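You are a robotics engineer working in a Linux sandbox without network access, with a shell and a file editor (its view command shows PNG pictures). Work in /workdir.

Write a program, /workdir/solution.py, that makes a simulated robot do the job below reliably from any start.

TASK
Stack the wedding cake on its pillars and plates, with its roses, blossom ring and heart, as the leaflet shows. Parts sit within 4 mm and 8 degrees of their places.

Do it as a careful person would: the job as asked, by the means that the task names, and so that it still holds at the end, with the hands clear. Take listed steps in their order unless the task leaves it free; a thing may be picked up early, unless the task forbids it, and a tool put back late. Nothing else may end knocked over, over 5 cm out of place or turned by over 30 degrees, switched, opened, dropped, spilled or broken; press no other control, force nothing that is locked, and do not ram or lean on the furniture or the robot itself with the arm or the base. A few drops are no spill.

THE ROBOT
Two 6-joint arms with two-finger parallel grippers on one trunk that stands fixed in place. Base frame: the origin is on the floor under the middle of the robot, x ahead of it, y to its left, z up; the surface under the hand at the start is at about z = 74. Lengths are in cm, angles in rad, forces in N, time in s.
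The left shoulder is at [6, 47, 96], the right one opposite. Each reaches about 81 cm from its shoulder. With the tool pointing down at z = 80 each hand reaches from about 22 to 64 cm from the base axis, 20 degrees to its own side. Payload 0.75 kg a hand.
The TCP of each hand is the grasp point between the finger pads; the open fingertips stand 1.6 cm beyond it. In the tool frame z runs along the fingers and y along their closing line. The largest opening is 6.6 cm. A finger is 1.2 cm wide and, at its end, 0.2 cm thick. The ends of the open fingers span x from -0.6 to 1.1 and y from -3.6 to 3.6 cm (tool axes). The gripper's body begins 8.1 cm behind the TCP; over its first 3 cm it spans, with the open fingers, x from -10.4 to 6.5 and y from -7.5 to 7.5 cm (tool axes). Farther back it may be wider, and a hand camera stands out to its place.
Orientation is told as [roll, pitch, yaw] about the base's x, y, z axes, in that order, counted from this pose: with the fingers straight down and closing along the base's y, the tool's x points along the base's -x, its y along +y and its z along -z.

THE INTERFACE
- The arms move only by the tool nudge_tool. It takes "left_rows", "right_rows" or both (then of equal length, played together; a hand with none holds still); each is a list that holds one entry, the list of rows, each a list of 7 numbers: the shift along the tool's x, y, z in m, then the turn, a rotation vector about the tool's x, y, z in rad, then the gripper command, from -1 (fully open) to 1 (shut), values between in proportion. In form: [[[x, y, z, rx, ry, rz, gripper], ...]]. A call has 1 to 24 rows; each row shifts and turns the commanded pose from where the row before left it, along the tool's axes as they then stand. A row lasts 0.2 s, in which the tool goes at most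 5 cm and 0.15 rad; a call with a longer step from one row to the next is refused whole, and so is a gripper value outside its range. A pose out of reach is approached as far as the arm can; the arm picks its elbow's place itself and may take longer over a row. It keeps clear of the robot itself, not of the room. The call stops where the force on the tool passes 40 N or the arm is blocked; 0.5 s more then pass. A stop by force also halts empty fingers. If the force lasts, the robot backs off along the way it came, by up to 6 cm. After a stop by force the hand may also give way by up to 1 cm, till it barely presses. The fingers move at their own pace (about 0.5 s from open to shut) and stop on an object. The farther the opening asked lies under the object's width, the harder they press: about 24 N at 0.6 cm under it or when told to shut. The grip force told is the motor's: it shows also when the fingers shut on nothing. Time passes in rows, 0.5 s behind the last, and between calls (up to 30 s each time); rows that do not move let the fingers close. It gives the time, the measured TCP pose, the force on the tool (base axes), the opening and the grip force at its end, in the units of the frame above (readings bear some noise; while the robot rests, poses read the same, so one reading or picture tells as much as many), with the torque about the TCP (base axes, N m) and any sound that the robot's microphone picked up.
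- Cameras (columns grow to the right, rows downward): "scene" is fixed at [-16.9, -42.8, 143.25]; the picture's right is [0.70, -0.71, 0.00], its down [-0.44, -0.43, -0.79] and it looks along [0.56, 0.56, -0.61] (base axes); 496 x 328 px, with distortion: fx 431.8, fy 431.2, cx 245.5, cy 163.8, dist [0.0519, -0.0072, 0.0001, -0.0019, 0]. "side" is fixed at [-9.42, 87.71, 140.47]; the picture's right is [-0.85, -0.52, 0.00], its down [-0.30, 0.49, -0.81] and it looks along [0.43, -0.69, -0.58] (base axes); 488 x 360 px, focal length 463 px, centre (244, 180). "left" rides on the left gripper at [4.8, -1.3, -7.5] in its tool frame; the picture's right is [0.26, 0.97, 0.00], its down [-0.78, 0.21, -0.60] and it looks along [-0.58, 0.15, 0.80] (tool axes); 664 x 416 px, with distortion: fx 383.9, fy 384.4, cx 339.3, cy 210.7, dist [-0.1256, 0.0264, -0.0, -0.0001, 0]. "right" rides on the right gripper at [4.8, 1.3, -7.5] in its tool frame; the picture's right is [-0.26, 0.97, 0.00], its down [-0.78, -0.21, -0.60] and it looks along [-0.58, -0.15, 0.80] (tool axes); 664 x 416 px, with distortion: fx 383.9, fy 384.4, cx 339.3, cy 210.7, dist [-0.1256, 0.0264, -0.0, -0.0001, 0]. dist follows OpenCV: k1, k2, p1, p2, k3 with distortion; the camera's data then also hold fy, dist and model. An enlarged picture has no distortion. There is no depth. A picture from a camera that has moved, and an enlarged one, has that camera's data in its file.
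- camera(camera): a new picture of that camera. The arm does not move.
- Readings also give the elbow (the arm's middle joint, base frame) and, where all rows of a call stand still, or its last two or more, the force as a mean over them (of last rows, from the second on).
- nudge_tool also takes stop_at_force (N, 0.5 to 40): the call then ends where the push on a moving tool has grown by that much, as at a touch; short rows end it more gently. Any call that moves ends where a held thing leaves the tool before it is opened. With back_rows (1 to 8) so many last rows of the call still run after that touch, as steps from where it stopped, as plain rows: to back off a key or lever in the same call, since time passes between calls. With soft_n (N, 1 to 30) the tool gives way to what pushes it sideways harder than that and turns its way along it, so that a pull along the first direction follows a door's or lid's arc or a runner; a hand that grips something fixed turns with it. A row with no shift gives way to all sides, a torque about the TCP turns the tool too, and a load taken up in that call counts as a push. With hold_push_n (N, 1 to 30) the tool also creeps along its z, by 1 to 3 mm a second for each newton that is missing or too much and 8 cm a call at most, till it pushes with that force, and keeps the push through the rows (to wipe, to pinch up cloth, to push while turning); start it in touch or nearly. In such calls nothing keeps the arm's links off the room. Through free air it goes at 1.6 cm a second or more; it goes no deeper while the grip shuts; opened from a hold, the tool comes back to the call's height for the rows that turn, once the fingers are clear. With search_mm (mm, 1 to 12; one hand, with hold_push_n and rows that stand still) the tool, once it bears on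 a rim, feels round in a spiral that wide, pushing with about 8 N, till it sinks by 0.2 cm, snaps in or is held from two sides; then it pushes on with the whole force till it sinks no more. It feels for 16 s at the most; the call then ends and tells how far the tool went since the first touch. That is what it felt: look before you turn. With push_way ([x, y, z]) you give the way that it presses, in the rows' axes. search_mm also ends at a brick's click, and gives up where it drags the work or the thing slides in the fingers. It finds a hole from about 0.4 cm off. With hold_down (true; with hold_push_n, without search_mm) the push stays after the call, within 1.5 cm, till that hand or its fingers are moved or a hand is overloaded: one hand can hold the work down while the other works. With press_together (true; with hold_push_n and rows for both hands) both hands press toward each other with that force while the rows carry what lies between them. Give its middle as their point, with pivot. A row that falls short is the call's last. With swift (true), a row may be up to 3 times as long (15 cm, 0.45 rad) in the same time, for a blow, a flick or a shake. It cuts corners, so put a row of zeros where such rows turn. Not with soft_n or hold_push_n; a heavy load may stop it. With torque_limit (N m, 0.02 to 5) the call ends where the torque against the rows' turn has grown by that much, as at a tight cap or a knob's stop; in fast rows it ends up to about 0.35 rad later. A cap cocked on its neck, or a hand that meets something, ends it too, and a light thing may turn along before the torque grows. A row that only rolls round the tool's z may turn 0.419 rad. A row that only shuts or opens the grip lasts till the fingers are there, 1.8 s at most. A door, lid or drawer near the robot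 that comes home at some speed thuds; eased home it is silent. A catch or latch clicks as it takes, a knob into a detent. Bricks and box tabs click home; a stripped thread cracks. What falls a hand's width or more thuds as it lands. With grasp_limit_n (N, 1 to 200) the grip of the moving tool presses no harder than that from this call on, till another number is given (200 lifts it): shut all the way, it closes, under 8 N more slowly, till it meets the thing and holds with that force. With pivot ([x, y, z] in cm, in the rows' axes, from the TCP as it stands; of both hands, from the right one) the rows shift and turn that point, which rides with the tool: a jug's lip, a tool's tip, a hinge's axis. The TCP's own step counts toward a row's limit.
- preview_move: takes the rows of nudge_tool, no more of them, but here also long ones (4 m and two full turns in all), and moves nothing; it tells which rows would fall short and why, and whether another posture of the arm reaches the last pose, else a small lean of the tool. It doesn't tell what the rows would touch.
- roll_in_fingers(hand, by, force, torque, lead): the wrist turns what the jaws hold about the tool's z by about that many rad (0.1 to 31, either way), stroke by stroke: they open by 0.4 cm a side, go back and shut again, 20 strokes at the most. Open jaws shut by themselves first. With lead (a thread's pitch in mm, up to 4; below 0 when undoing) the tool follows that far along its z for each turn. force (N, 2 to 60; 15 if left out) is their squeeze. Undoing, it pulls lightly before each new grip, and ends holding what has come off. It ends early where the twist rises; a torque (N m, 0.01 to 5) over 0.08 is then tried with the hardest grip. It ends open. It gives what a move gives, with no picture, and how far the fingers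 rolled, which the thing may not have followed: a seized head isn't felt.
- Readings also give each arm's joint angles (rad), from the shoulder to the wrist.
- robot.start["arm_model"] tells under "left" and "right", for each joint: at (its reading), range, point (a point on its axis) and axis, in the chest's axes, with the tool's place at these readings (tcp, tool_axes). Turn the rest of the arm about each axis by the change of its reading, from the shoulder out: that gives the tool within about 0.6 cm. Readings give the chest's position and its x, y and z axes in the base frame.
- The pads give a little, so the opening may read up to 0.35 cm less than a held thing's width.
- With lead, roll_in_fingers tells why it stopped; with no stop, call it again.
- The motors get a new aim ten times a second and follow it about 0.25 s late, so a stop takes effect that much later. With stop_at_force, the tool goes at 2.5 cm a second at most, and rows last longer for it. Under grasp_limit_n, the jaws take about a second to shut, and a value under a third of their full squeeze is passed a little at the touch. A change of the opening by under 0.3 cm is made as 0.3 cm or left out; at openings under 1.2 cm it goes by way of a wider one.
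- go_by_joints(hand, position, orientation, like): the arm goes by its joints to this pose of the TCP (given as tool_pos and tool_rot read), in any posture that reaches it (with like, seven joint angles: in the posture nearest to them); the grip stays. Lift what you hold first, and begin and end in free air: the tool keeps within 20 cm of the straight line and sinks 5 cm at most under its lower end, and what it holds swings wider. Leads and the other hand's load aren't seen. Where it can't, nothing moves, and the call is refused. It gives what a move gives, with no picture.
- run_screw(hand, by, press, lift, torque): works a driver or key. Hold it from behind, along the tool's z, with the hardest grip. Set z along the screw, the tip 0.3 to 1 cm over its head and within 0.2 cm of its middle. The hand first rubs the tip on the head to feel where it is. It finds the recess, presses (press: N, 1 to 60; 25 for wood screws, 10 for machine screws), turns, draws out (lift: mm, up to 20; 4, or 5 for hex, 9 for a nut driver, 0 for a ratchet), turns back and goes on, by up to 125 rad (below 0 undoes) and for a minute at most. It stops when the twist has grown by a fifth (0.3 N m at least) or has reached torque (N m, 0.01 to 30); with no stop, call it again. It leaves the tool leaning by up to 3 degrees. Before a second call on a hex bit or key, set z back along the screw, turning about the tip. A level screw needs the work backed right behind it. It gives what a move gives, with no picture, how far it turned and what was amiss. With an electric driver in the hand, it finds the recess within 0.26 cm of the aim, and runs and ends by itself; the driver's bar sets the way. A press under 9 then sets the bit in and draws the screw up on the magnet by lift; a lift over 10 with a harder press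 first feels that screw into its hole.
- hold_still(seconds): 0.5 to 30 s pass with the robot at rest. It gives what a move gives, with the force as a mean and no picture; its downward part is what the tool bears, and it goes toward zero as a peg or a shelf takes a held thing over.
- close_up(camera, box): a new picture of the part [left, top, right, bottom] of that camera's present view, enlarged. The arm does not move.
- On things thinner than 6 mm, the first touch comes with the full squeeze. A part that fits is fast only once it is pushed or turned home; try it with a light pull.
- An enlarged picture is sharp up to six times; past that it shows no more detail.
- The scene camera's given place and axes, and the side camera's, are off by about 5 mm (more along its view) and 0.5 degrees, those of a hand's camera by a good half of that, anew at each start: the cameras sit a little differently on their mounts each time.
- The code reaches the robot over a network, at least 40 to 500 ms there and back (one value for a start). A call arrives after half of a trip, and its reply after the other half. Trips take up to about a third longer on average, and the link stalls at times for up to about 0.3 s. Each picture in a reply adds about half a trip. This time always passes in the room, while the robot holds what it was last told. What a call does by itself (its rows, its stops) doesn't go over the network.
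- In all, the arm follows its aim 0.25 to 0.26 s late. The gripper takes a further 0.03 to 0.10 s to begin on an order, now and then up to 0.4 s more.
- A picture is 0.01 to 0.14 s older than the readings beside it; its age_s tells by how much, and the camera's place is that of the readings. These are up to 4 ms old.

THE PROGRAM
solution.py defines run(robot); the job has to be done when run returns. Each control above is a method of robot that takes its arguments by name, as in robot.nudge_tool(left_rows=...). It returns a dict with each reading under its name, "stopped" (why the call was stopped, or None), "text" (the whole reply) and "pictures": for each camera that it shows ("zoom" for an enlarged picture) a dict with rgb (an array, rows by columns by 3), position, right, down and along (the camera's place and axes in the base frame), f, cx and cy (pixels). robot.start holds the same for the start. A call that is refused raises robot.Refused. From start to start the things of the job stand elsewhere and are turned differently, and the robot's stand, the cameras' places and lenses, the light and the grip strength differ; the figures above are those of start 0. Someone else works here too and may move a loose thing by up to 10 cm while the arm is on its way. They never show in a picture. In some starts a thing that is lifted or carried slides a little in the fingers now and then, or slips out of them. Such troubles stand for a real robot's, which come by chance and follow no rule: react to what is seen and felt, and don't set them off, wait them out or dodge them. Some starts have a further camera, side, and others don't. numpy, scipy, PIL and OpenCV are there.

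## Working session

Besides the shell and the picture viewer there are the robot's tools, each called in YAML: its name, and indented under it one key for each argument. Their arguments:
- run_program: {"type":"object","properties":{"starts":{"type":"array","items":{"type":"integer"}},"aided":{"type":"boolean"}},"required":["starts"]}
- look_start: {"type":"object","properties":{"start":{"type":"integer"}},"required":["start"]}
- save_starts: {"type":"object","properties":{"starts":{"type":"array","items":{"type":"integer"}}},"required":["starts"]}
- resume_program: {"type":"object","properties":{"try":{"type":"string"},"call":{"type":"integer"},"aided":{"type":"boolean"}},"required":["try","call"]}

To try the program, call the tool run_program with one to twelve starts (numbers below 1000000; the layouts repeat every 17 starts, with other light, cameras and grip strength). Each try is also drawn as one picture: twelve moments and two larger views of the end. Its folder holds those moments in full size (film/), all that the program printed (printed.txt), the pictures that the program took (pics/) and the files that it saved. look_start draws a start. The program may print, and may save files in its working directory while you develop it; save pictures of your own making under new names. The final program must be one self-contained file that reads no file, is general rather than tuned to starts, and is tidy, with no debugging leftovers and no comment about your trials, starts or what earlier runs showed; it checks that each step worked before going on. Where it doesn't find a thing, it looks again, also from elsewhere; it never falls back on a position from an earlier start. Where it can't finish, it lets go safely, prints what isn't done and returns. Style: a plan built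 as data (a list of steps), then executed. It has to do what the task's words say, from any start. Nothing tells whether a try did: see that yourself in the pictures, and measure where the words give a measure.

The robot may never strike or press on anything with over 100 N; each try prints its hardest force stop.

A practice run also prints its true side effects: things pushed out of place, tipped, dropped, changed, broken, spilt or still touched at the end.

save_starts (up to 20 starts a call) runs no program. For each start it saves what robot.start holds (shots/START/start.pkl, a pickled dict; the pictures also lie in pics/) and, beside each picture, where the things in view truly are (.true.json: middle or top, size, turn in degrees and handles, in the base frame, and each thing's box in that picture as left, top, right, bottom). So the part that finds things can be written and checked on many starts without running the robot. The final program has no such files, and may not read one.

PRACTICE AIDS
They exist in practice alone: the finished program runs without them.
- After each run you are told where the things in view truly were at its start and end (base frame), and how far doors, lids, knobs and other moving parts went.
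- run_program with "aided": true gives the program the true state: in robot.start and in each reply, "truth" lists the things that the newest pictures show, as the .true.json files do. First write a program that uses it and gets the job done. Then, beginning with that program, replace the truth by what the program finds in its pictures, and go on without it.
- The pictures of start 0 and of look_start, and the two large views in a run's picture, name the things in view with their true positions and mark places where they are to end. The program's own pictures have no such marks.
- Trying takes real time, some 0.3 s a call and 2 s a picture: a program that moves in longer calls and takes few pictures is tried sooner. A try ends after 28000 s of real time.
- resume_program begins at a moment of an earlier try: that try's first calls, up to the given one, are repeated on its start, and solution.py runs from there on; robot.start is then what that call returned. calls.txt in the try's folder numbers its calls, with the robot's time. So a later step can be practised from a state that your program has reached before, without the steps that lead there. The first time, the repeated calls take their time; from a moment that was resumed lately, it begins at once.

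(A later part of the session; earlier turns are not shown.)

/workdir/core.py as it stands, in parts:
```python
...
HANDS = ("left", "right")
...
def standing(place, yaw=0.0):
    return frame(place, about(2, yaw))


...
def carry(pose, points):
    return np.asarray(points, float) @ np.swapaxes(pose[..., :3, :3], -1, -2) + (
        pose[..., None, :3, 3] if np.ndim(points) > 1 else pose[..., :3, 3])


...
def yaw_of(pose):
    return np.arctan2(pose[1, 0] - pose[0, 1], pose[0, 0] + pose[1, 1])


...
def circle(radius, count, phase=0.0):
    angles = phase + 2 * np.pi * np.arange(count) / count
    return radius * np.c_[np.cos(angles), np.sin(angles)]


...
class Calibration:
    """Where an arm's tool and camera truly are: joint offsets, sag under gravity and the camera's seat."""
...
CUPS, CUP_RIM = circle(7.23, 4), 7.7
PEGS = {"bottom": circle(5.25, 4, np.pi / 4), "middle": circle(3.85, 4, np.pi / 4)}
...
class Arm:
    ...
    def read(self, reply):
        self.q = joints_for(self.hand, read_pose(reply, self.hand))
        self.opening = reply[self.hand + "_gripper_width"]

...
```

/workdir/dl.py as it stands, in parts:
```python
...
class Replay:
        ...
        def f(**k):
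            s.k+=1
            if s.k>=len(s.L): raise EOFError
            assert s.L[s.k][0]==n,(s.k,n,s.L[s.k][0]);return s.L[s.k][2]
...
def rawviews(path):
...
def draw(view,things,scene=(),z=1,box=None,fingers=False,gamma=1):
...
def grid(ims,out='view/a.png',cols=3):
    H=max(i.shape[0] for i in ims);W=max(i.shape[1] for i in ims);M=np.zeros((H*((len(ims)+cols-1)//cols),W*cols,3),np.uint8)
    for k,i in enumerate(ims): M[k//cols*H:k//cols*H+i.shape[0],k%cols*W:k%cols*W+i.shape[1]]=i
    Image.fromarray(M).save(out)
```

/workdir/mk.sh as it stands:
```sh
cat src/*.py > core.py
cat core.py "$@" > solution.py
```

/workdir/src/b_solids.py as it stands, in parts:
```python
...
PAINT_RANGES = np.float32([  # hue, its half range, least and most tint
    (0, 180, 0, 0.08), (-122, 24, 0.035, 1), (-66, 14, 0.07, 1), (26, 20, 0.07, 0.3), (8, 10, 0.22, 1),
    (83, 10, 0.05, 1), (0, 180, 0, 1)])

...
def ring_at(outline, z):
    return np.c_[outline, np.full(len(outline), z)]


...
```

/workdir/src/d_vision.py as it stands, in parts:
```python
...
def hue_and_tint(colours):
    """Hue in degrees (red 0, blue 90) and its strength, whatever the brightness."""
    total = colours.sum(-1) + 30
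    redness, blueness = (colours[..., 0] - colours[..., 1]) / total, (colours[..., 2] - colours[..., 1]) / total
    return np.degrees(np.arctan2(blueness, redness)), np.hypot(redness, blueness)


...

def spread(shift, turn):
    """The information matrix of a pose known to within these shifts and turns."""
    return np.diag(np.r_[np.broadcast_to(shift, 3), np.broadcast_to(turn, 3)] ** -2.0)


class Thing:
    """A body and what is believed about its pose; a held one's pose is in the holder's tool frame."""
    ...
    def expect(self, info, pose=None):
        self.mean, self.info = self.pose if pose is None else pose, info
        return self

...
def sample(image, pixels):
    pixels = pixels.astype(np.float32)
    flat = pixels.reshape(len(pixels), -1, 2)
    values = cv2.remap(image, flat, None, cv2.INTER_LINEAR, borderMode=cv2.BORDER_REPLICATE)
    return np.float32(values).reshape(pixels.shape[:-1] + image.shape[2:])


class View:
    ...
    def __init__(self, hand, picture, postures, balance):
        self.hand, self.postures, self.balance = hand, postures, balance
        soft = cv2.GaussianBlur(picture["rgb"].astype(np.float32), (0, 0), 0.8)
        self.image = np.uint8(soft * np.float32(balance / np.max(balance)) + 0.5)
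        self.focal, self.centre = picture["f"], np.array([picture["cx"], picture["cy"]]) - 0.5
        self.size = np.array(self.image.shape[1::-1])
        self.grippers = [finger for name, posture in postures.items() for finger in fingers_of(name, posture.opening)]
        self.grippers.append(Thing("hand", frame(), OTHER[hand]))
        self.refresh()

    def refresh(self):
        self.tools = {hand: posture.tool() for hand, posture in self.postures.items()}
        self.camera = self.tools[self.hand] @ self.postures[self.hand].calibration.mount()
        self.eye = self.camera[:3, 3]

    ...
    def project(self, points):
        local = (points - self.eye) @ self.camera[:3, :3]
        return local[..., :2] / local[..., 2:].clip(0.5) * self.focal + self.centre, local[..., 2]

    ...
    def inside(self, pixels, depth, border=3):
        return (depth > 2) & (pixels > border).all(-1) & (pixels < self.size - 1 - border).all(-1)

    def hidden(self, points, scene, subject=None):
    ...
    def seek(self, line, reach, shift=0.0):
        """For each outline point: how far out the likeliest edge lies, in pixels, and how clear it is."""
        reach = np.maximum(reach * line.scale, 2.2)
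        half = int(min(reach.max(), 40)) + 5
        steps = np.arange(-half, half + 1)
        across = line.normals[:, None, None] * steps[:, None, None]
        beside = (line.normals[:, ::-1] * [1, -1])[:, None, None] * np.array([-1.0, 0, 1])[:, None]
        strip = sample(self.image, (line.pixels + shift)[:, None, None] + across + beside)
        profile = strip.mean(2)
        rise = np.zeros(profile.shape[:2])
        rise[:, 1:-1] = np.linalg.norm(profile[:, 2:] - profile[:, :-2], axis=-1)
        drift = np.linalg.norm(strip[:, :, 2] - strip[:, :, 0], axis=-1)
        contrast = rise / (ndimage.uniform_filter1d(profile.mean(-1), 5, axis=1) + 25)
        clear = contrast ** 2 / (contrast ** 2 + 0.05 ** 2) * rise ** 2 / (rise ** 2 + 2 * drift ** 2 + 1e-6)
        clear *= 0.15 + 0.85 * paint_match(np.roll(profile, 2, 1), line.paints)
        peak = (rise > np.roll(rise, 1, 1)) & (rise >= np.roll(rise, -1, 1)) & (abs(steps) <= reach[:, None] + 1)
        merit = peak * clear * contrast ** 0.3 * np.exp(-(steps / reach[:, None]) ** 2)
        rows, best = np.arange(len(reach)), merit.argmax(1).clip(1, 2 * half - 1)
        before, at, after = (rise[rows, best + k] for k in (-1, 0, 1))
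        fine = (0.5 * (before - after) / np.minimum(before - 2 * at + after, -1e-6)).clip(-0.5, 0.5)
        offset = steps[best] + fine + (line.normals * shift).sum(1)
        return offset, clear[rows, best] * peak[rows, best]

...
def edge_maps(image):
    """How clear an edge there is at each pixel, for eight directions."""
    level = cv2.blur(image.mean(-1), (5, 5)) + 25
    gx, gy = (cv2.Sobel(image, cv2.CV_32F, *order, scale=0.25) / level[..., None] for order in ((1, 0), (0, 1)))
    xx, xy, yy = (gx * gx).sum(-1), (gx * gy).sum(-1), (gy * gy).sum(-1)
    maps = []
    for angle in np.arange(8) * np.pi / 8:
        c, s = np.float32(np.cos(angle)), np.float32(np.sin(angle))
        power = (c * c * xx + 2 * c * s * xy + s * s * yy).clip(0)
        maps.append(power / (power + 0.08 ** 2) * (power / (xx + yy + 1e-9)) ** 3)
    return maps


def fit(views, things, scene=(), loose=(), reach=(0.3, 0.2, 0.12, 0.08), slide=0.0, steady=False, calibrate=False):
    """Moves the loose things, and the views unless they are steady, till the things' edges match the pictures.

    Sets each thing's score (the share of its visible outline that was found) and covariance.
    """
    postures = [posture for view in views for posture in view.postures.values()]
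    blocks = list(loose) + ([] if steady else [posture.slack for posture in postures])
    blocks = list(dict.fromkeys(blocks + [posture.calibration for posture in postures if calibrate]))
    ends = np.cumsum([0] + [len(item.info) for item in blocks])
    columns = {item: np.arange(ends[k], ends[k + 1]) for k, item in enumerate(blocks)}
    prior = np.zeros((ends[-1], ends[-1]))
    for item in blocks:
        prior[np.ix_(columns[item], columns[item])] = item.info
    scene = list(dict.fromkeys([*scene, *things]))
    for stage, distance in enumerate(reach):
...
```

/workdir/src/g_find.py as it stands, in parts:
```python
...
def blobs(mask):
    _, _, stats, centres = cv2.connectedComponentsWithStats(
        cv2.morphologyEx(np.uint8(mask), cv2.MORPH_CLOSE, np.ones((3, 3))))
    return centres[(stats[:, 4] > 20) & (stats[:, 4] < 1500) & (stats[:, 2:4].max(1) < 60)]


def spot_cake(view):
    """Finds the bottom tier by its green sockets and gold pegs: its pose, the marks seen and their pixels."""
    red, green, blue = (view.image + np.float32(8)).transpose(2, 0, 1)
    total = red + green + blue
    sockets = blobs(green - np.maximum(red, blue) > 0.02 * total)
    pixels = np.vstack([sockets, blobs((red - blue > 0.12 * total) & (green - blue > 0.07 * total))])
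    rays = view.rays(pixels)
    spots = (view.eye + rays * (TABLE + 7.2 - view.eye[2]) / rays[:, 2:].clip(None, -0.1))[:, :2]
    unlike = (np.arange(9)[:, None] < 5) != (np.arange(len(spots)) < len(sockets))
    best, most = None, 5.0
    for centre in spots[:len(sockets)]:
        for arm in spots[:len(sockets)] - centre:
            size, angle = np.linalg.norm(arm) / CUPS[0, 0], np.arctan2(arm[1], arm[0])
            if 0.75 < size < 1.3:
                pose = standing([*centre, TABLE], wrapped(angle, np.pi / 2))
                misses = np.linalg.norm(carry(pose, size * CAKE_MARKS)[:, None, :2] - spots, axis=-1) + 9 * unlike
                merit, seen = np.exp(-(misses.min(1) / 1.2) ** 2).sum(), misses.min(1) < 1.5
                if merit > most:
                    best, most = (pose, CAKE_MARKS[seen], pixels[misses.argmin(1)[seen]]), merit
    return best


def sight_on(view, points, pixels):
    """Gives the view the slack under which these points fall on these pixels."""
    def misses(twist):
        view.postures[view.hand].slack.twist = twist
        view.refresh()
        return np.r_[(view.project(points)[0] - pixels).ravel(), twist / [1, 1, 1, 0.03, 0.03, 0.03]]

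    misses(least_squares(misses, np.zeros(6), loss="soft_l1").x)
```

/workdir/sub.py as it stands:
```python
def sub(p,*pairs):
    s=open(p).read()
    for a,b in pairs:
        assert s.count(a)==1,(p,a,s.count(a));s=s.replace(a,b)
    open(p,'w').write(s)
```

```bash
cd /workdir; python - <<'E'
from sub import sub
sub('src/d_vision.py',('''    """Hue in degrees (red 0, blue 90) and its strength, whatever the brightness."""
    total = colours.sum(-1) + 30
    redness, blueness = (colours[..., 0] - colours[..., 1]) / total, (colours[..., 2] - colours[..., 1]) / total
''','''    """Hue in degrees (red 0, blue 90) and its strength, with the camera's tone curve undone."""
    light = np.log((colours + np.float32(14)) / (np.float32(272) - colours))
    redness, blueness = light[..., 0] - light[..., 1], light[..., 2] - light[..., 1]
'''),('''        contrast = rise / (ndimage.uniform_filter1d(profile.mean(-1), 5, axis=1) + 25)
''','''        contrast = rise / edge_scale(ndimage.uniform_filter1d(profile.mean(-1), 5, axis=1))
'''),('level = cv2.blur(image.mean(-1), (5, 5)) + 25','level = edge_scale(cv2.blur(image.mean(-1), (5, 5)))'),
('''def spread(''','''def edge_scale(brightness):
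    """The step in brightness that counts as full contrast."""
    return (brightness + 25) * (300 - brightness) / 210


def spread('''))
sub('src/g_find.py',('''    red, green, blue = (view.image + np.float32(8)).transpose(2, 0, 1)
    total = red + green + blue
    sockets = blobs(green - np.maximum(red, blue) > 0.02 * total)
    pixels = np.vstack([sockets, blobs((red - blue > 0.12 * total) & (green - blue > 0.07 * total))])
''','''    hue, tint = hue_and_tint(view.image)
    lit = view.image[..., 1] > 45
    sockets = blobs(lit & (abs(hue + 125) < 27) & (tint > 0.22))
    pixels = np.vstack([sockets, blobs(lit & (abs(hue + 62) < 25) & (tint > 0.4))])
'''),('best, most = None, 5.0','best, most = None, 4.6'))
E
sh mk.sh; cat >> dl.py <<'E'
def truthpose(t):
    kind={'bot':'bottom','pin':'pink','red':'red','lon':'long','lar':'large','mid':'middle','sho':'short'}[t['name'][:3]]
    return kind,np.array(t['centre']),t
def calib(path):
    B,V,T=rawviews(path);F=[spot_cake(v) for v in V[:-16]];k=[i for i,f in enumerate(F) if f][0]
    B.cake=cake=Thing('bottom',F[k][0]).expect(spread([3,3,0.01],[0.001,0.001,0.1]));B.things=[cake];U={h:[] for h in HANDS}
    for h in HANDS:
        for v in [v for v in V[k+1:] if v.hand==h][:-8]:
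            v.refresh();f=spot_cake(v)
            if f: sight_on(v,carry(cake.pose,f[1]),f[2]);U[h].append(v);fit(U[h],[cake],calibrate=True,slide=0.5,reach=(0.4,0.25))
    C=U['left']+U['right'];fit(C,[cake],loose=[cake],calibrate=True)
    S=[v for h in HANDS for v in [v for v in V if v.hand==h][-8:]]
    for v in V: v.refresh()
    return B,C,S,T,k
E
cat > t8.py <<'E'
from dl import *
B,V,T=rawviews('runs/013_start2');print([spot_cake(v) is not None for v in V])
col={}
for s in (1,4,5,6,9,10,12,13,15,16):
    t=time.time();B,C,S,T,k=calib(f'runs/013_start{s}');c=B.cake;d=c.place-np.r_[T[0]['centre'][:2],74]
    print(s,k,len(C),round(time.time()-t,1),round(c.score,2),d,round(np.degrees(yaw_of(c.pose))-T[0]['yaw']-90,1),np.std([v.postures[v.hand].slack.twist*[10,10,10,57,57,57] for v in C],0))
    pts={'green':carry(c.pose,ring_at(CUPS,7.0)),'peg':carry(c.pose,ring_at(PEGS['bottom'],7.0)),'icing':carry(c.pose,ring_at(circle(2.8,8),6.5)),'board':carry(c.pose,ring_at(circle(10.3,12),1)),'ribbon':carry(c.pose,ring_at(circle(9.1,12),1.5)),'wood':carry(c.pose,ring_at(circle(12.3,8),0))}
    for t in T[1:]:
        kind,p,_=truthpose(t);pts[kind]=np.vstack([pts.get(kind,np.zeros((0,3))),p+d+([0,0,0.9] if kind in('pink','red') else [0,0,-0.6] if kind=='large' else 0)+ring_at(circle(3 if kind=='large' else 0.3,3),0)])
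    pts['tray']=np.vstack([c.place+[2+x,sg*27+y,0.8] for sg in(1,-1) for x in(-9,-5,0,5) for y in(-5,-2,0)])
    for v in C+S:
        for n,P in pts.items():
            px,dep=v.project(P);ok=v.inside(px,dep)&~v.hidden(P,[] if n in('green','peg','icing') else [c])
            if ok.any(): col.setdefault(n,[]).append(sample(v.image,px[ok][:,None])[:,0])
for n,c in col.items():
    c=np.vstack(c);h,t=hue_and_tint(c);print(n,len(c),'hue',np.percentile(h,[5,15,50,85,95]).round(),'tint',np.percentile(t,[5,15,50,85,95]),'bright',np.percentile(c.mean(1),[5,50,95]).round())
E
sed -i 's/^PAINT_RANGES = np.float32(\[.*/PAINT_RANGES = np.float32([  # hue, its half range, least and most tint/; s/    (0, 180, 0, 0.08), (-122, 24, 0.035, 1), (-66, 14, 0.07, 1), (26, 20, 0.07, 0.3), (8, 10, 0.22, 1),/    (0, 180, 0, 0.4), (-122, 24, 0.2, 9), (-66, 14, 0.4, 9), (26, 20, 0.35, 1.5), (8, 10, 0.8, 9),/; s/    (83, 10, 0.05, 1), (0, 180, 0, 1)\])/    (83, 10, 0.3, 9), (0, 180, 0, 9)])/' src/b_solids.py; sh mk.sh; python t8.py
```

```text
[True, True, False, True, False]
1 0 10 1.9 0.52 [-0.11 -0.12 -0.  ] 0.0 [0.65 0.39 0.62 0.11 0.13 0.07]
4 0 10 1.9 0.38 [ 0.32 -0.68 -0.  ] -0.2 [0.72 0.85 0.72 0.08 0.06 0.03]
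5 0 10 2.0 0.67 [-0.07 -0.47 -0.  ] -0.7 [0.69 0.76 0.56 0.1  0.04 0.09]
6 0 10 2.2 0.34 [ 0.36 -0.06  0.  ] -0.2 [0.45 0.83 0.53 0.05 0.06 0.04]
9 0 10 2.1 0.36 [-0.78  0.26 -0.  ] 0.1 [0.55 0.38 0.24 0.02 0.02 0.02]
10 0 10 2.1 0.37 [-0.03  0.49 -0.  ] 0.5 [0.29 0.48 0.52 0.05 0.05 0.04]
12 0 10 2.0 0.35 [ 0.69 -0.19 -0.  ] -0.3 [0.92 0.75 0.32 0.04 0.07 0.04]
13 0 10 1.9 0.35 [ 0.1   0.17 -0.  ] 0.4 [0.34 0.57 0.24 0.03 0.05 0.05]
15 0 10 1.8 0.38 [-0.1   0.25  0.  ] 0.3 [1.01 0.64 0.4  0.06 0.06 0.06]
16 0 10 1.9 0.39 [-0.35  0.71  0.  ] 0.9 [0.27 0.4  0.37 0.04 0.04 0.02]
green 574 hue [-127. -120. -102.  -48.  -26.] tint [0.04 0.08 0.54 0.71 0.78] bright [ 68. 124. 233.]
peg 567 hue [-90. -71. -62. -45.   0.] tint [0.03 0.06 0.76 1.36 1.61] bright [ 96. 147. 237.]
icing 1146 hue [-135. -111.  -63.    0.  140.] tint [0.   0.02 0.06 0.36 0.57] bright [136. 210. 245.]
board 928 hue [-71. -64. -56. -35.  42.] tint [0.14 0.37 0.78 1.15 1.32] bright [ 78. 151. 220.]
wood 681 hue [-56. -45. -39.  13.  74.] tint [0.18 0.29 0.44 0.63 0.93] bright [ 83. 168. 215.]
long 1596 hue [-41. -22.  55.  80.  90.] tint [0.07 0.12 0.26 0.43 0.7 ] bright [104. 151. 210.]
short 1077 hue [-42. -19.  65.  86. 116.] tint [0.05 0.11 0.28 0.52 0.71] bright [ 97. 147. 228.]
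tray 2500 hue [-68.  10.  83. 116. 134.] tint [0.06 0.1  0.4  0.79 0.93] bright [ 66. 170. 234.]
ribbon 786 hue [-68. -59. -37.   9.  23.] tint [0.12 0.31 0.65 0.91 1.23] bright [ 25.  95. 205.]
pink 1202 hue [-26.  19.  23.  75.  84.] tint [0.25 0.6  0.78 0.98 1.1 ] bright [ 36. 111. 185.]
red 625 hue [-43. -13.  10.  21.  82.] tint [0.18 0.55 1.09 1.59 1.82] bright [  9.  46. 198.]
middle 307 hue [-113.  -90.  -56.  -26.   45.] tint [0.03 0.05 0.09 0.39 0.59] bright [104. 206. 245.]
large 313 hue [-103.  -36.  116.  134.  178.] tint [0.05 0.08 0.13 0.35 0.54] bright [138. 210. 244.]
```

```bash
cd /workdir; python - <<'E'
from dl import *
B,C,S,T,k=calib('runs/013_start9')
for h in HANDS: print(np.degrees(B.arms[h].calibration.values[:10]),B.arms[h].calibration.values[10:])
grid([draw(v,[B.cake],fingers=True,z=0.7) for v in C[:4]+C[5:9]],cols=4)
E
```

```text
[-2.13 -0.51  0.71 -0.78  0.32 -5.83 -0.01  0.    1.02 -1.8 ] [ 0.   -0.02  0.1   0.   -0.01 -0.01]
[-0.55 -0.16  0.14  1.83  2.21  0.4  -0.    0.   -0.65 -0.31] [-0.17 -0.12 -0.41 -0.    0.   -0.  ]
```

View /workdir/view/a.png

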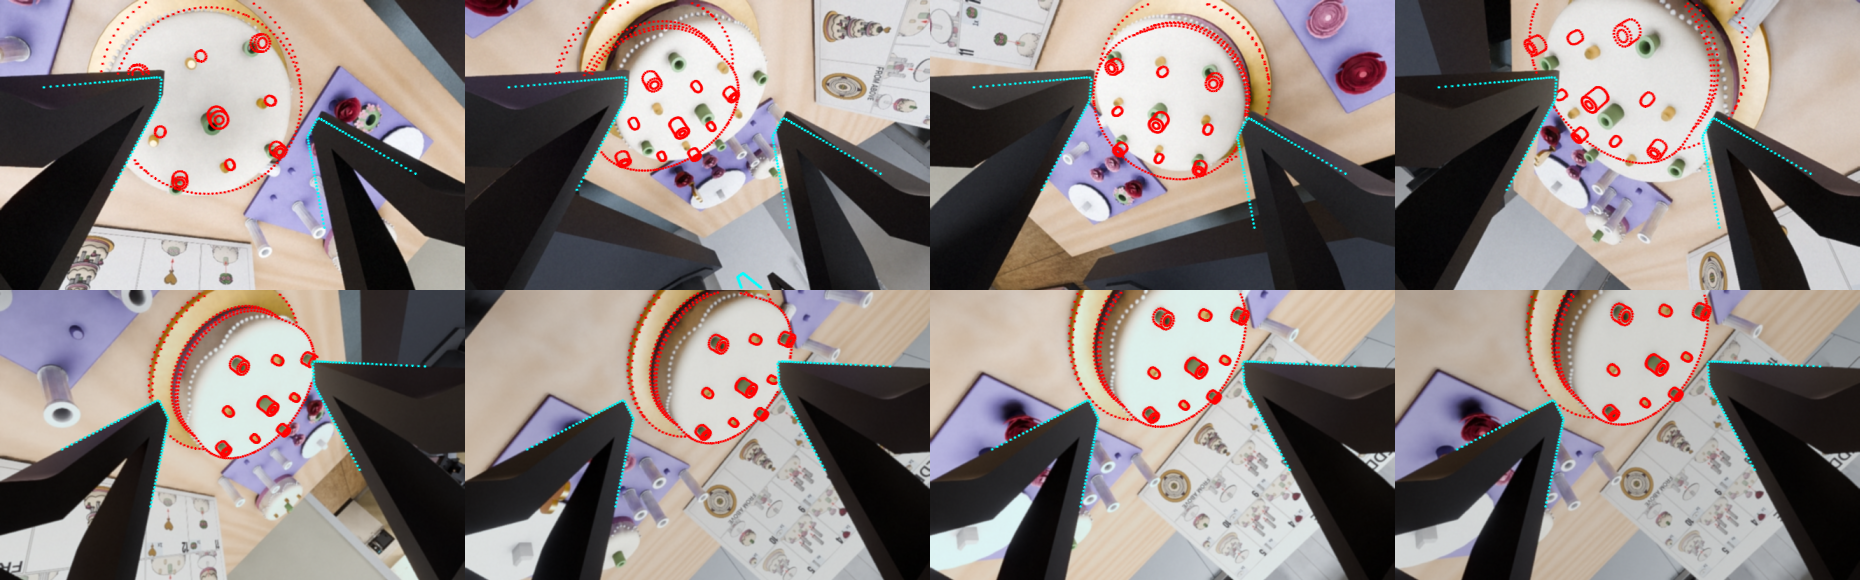

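```bash
cd /workdir; python - <<'E'
from sub import sub
s=open('src/g_find.py').read();s=s[:s.index('def sight_on')]+'''def calibrate_on_marks(sightings, cake):
    """Roughly fits an arm's calibration and the cake's place to the marks seen in some views."""
    first = sightings[0][0]
    calibration, start = first.postures[first.hand].calibration, cake.pose
    scale = np.r_[Calibration.SPREAD, 0.05 if cake.seen else np.array([2, 2, 0.1])]

    def misses(x):
        calibration.values = x[:16] * scale[:16]
        cake.pose = standing(start[:3, 3] + [*(x * scale)[16:18], 0], yaw_of(start) + x[18] * scale[18])
        rows = [x]
        for view, points, pixels in sightings:
            view.refresh()
            miss = (view.project(carry(cake.pose, points))[0] - pixels).ravel() / 2.5
            rows.append(miss / (1 + miss ** 2 / 9) ** 0.25)
        return np.concatenate(rows)

    misses(least_squares(misses, np.r_[calibration.values / scale[:16], 0, 0, 0], ftol=1e-3).x)
'''
s=s.replace("0.05 if cake.seen else np.array([2, 2, 0.1])","(0.1, 0.1, 0.01) if cake.seen else (2, 2, 0.1)")
open('src/g_find.py','w').write(s)
sub('src/d_vision.py',('np.uint8(soft * np.float32(balance / np.max(balance)) + 0.5)','cv2.convertScaleAbs(soft * np.float32(balance / np.min(balance)))'))
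sub('dl.py',('''        for v in [v for v in V[k+1:] if v.hand==h][:-8]:
            v.refresh();f=spot_cake(v)
            if f: sight_on(v,carry(cake.pose,f[1]),f[2]);U[h].append(v);fit(U[h],[cake],calibrate=True,slide=0.5,reach=(0.4,0.25))
''','''        X=[]
        for v in [v for v in V[k+1:] if v.hand==h][:-8]:
            v.refresh();f=spot_cake(v)
            if f: X.append((v,*f[1:]));U[h].append(v)
        calibrate_on_marks(X,cake);fit(U[h],[cake],loose=[cake] if h=='left' else [],calibrate=True,slide=0.9,reach=(0.4,0.3,0.2))
'''))
E
sh mk.sh; python t8.py
```

```text
[True, True, False, True, False]
1 0 10 1.3 0.37 [-0.06 -0.01  0.  ] -0.1 [0.63 0.61 0.44 0.05 0.07 0.06]
4 0 10 1.4 0.41 [ 0.42 -0.73 -0.  ] -0.3 [0.77 1.03 0.8  0.1  0.07 0.05]
5 0 10 1.3 0.39 [ 0.65 -0.89 -0.  ] -1.3 [0.61 0.66 0.66 0.05 0.05 0.07]
6 0 10 1.3 0.35 [ 1.01 -0.59  0.  ] -0.9 [0.55 0.65 0.38 0.04 0.06 0.03]
9 0 9 1.2 0.3 [-1.01  0.4  -0.  ] 0.3 [0.39 0.28 0.3  0.01 0.03 0.02]
10 0 10 1.4 0.35 [ 0.76 -0.04 -0.  ] -0.4 [0.29 0.28 0.44 0.04 0.04 0.03]
12 0 10 1.4 0.36 [ 0.49 -0.29 -0.  ] -0.4 [0.76 0.78 0.34 0.05 0.06 0.05]
13 0 10 1.4 0.37 [ 0.34  0.14 -0.  ] 0.1 [0.58 0.67 0.24 0.03 0.06 0.06]
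15 0 10 1.3 0.37 [0.16 0.17 0.  ] 0.0 [0.82 0.35 0.3  0.04 0.04 0.06]
16 0 10 1.3 0.38 [-0.05  0.53  0.  ] 0.6 [0.48 0.37 0.3  0.02 0.04 0.03]
green 575 hue [-126. -117.  -99.  -43.   27.] tint [0.04 0.08 0.48 0.73 0.81] bright [ 73. 145. 238.]
peg 557 hue [-90. -73. -60. -44.   0.] tint [0.03 0.05 0.57 1.43 1.66] bright [ 99. 162. 244.]
icing 1140 hue [-125. -101.  -62.    0.   90.] tint [0.   0.02 0.06 0.25 0.62] bright [127. 218. 255.]
board 944 hue [-70. -63. -53. -32.  47.] tint [0.12 0.38 0.78 1.21 1.41] bright [ 70. 157. 227.]
wood 685 hue [-55. -45. -38.  24.  81.] tint [0.17 0.31 0.49 0.8  1.06] bright [ 73. 174. 224.]
long 1586 hue [-45. -34.  53.  82.  90.] tint [0.07 0.14 0.28 0.57 0.79] bright [110. 162. 223.]
short 1067 hue [-46. -34.  65.  85. 115.] tint [0.06 0.14 0.32 0.71 0.93] bright [ 86. 156. 236.]
tray 2516 hue [-63.   0.  82. 115. 132.] tint [0.05 0.11 0.43 0.82 0.99] bright [ 71. 177. 251.]
ribbon 784 hue [-67. -58. -39.  10.  38.] tint [0.1  0.27 0.66 0.94 1.3 ] bright [ 28. 109. 218.]
pink 1220 hue [-39.  18.  24.  82.  86.] tint [0.19 0.58 0.79 1.01 1.15] bright [ 36. 123. 206.]
red 625 hue [-47. -26.  10.  80.  85.] tint [0.17 0.5  0.93 1.53 1.84] bright [  8.  61. 211.]
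large 314 hue [-61.   0. 114. 127. 170.] tint [0.   0.06 0.13 0.24 0.59] bright [144. 220. 255.]
middle 311 hue [-113.  -90.  -55.  -26.    0.] tint [0.03 0.05 0.11 0.42 0.84] bright [ 95. 205. 250.]
```

```bash
cd /workdir; python - <<'E'
from dl import *
B,V,T=rawviews('runs/013_start10');f=spot_cake(V[0]);cake=Thing('bottom',f[0]).expect(spread([3,3,0.01],[0.001,0.001,0.1]))
X=[(v,*spot_cake(v)[1:]) for v in V[1:6]];calibrate_on_marks(X,cake);U=V[1:6]
print(cake.place,T[0]['centre'],np.degrees(B.arms['left'].calibration.values[:10]),B.arms['left'].calibration.values[10:])
ims=[draw(v,[cake],fingers=True,z=0.6) for v in U]
for v,p,px in X: print(np.linalg.norm(v.project(carry(cake.pose,p))[0]-px,axis=1))
fit(U,[cake],loose=[cake],calibrate=True,slide=0.9,reach=(0.4,0.3,0.2));print(cake.score)
ims+=[draw(v,[cake],fingers=True,z=0.6) for v in U];grid(ims,cols=5)
print(cake.place,T[0]['centre'],np.degrees(B.arms['left'].calibration.values[:10]),B.arms['left'].calibration.values[10:])
E
```

```text
[41.47  5.87 74.  ] [40.6, 5.2, 78.1] [ 0.51  0.46 -0.45 -3.43 -0.84  0.68  0.   -0.01  0.05 -0.12] [ 0.42  0.14 -0.03  0.    0.   -0.  ]
[0.52 2.44 2.5  3.47 2.15 2.17 3.15 3.57 2.51]
[0.47 2.69 4.63 1.91 0.81 2.75 2.48 3.15]
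[1.04 2.48 3.25 2.39 1.45 2.98 2.59 2.28 2.58]
[1.39 2.67 2.68 2.24 2.65 1.89 2.13 3.98 2.42]
[0.61 2.54 1.8  3.94 2.08 2.32 3.18 3.77 2.8 ]
0.6207728689385332
[41.71  5.89 74.  ] [40.6, 5.2, 78.1] [ 0.25  0.3  -0.66 -3.28 -0.75  0.56  0.   -0.01 -0.02  0.26] [0.41 0.27 0.02 0.   0.   0.  ]
```

View /workdir/view/a.png

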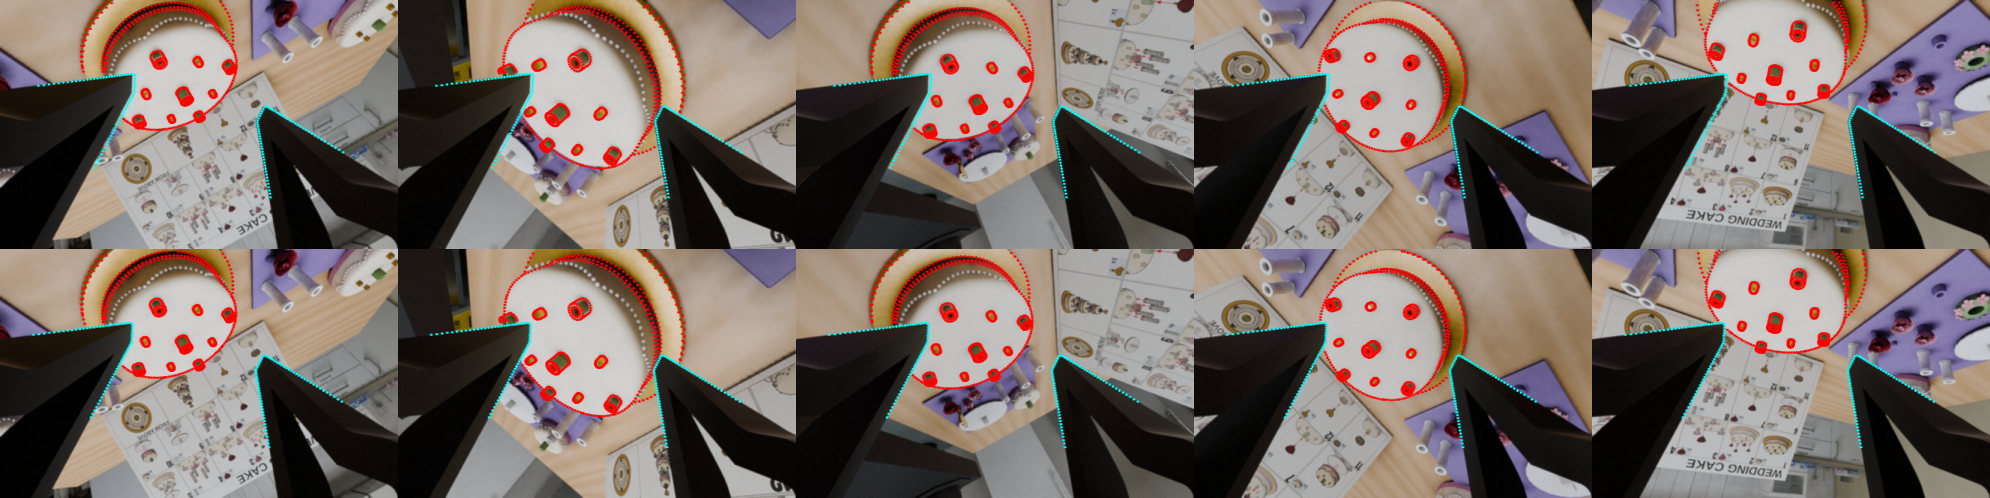

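```bash
cd /workdir; python - <<'E'
from sub import sub
sub('src/d_vision.py',('''    postures = [posture for view in views for posture in view.postures.values()]
''','''    postures = [view.postures[hand] for view in views for hand in HANDS
                if hand == view.hand or any(thing.holder == hand for thing in things)]
'''))
E
sh mk.sh; python t8.py
```

```text
[True, True, False, True, False]
1 0 10 1.3 0.57 [-0.15 -0.02 -0.  ] 0.1 [0.34 0.53 0.41 0.08 0.08 0.06]
4 0 10 1.4 0.67 [ 0.   -0.34 -0.  ] -0.1 [0.69 0.63 0.85 0.09 0.09 0.07]
5 0 10 1.4 0.67 [ 0.05 -0.59 -0.  ] -0.7 [0.58 0.43 0.55 0.06 0.07 0.07]
6 0 10 1.4 0.66 [ 0.68 -0.7   0.  ] -0.4 [0.86 0.76 0.82 0.08 0.08 0.07]
9 0 9 1.3 0.66 [-0.95  0.44 -0.  ] 0.2 [0.52 0.46 0.23 0.08 0.08 0.04]
10 0 10 1.4 0.64 [0.37 0.11 0.  ] 0.2 [0.33 0.31 0.62 0.06 0.04 0.05]
12 0 10 1.4 0.63 [ 0.11 -0.18 -0.  ] -0.0 [0.78 0.69 0.55 0.06 0.08 0.05]
13 0 10 1.3 0.67 [0.   0.38 0.  ] 0.5 [0.34 0.58 0.55 0.06 0.05 0.08]
15 0 10 1.3 0.66 [0.18 0.01 0.  ] 0.1 [0.33 0.37 0.57 0.07 0.07 0.07]
16 0 10 1.3 0.68 [0.26 0.36 0.  ] 0.3 [0.4  0.36 0.5  0.04 0.06 0.03]
green 566 hue [-128. -124. -106. -100.  -92.] tint [0.3  0.46 0.65 0.77 0.82] bright [ 70. 104. 183.]
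peg 565 hue [-72. -67. -60. -54. -50.] tint [0.5  0.74 1.23 1.56 1.85] bright [ 96. 139. 218.]
icing 1137 hue [-127. -106.  -63.    0.   45.] tint [0.   0.02 0.05 0.17 0.58] bright [160. 220. 255.]
board 916 hue [-70. -65. -56. -48.  -2.] tint [0.27 0.55 0.95 1.27 1.42] bright [101. 158. 228.]
wood 682 hue [-46. -43. -38. -11.  61.] tint [0.24 0.33 0.47 0.69 0.91] bright [104. 178. 221.]
long 1558 hue [-35.  -8.  52.  75.  90.] tint [0.09 0.14 0.25 0.35 0.43] bright [114. 155. 217.]
short 1069 hue [-34.  -8.  62.  82. 116.] tint [0.06 0.12 0.28 0.43 0.55] bright [104. 150. 239.]
tray 2474 hue [-47.  20.  83. 115. 133.] tint [0.06 0.12 0.41 0.82 1.  ] bright [ 69. 175. 252.]
ribbon 782 hue [-65. -55. -27.  10.  19.] tint [0.19 0.45 0.69 0.84 1.09] bright [ 24.  77. 188.]
pink 1195 hue [15. 19. 21. 26. 32.] tint [0.59 0.67 0.83 1.03 1.15] bright [ 32. 100. 181.]
red 605 hue [-20.   0.   9.  13.  15.] tint [0.44 0.79 1.19 1.63 1.83] bright [  7.  36. 142.]
middle 316 hue [-97. -90. -63. -42.   0.] tint [0.02 0.05 0.09 0.25 0.61] bright [109. 214. 253.]
large 306 hue [  0.  90. 116. 133. 180.] tint [0.   0.06 0.12 0.19 0.24] bright [194. 224. 255.]
```

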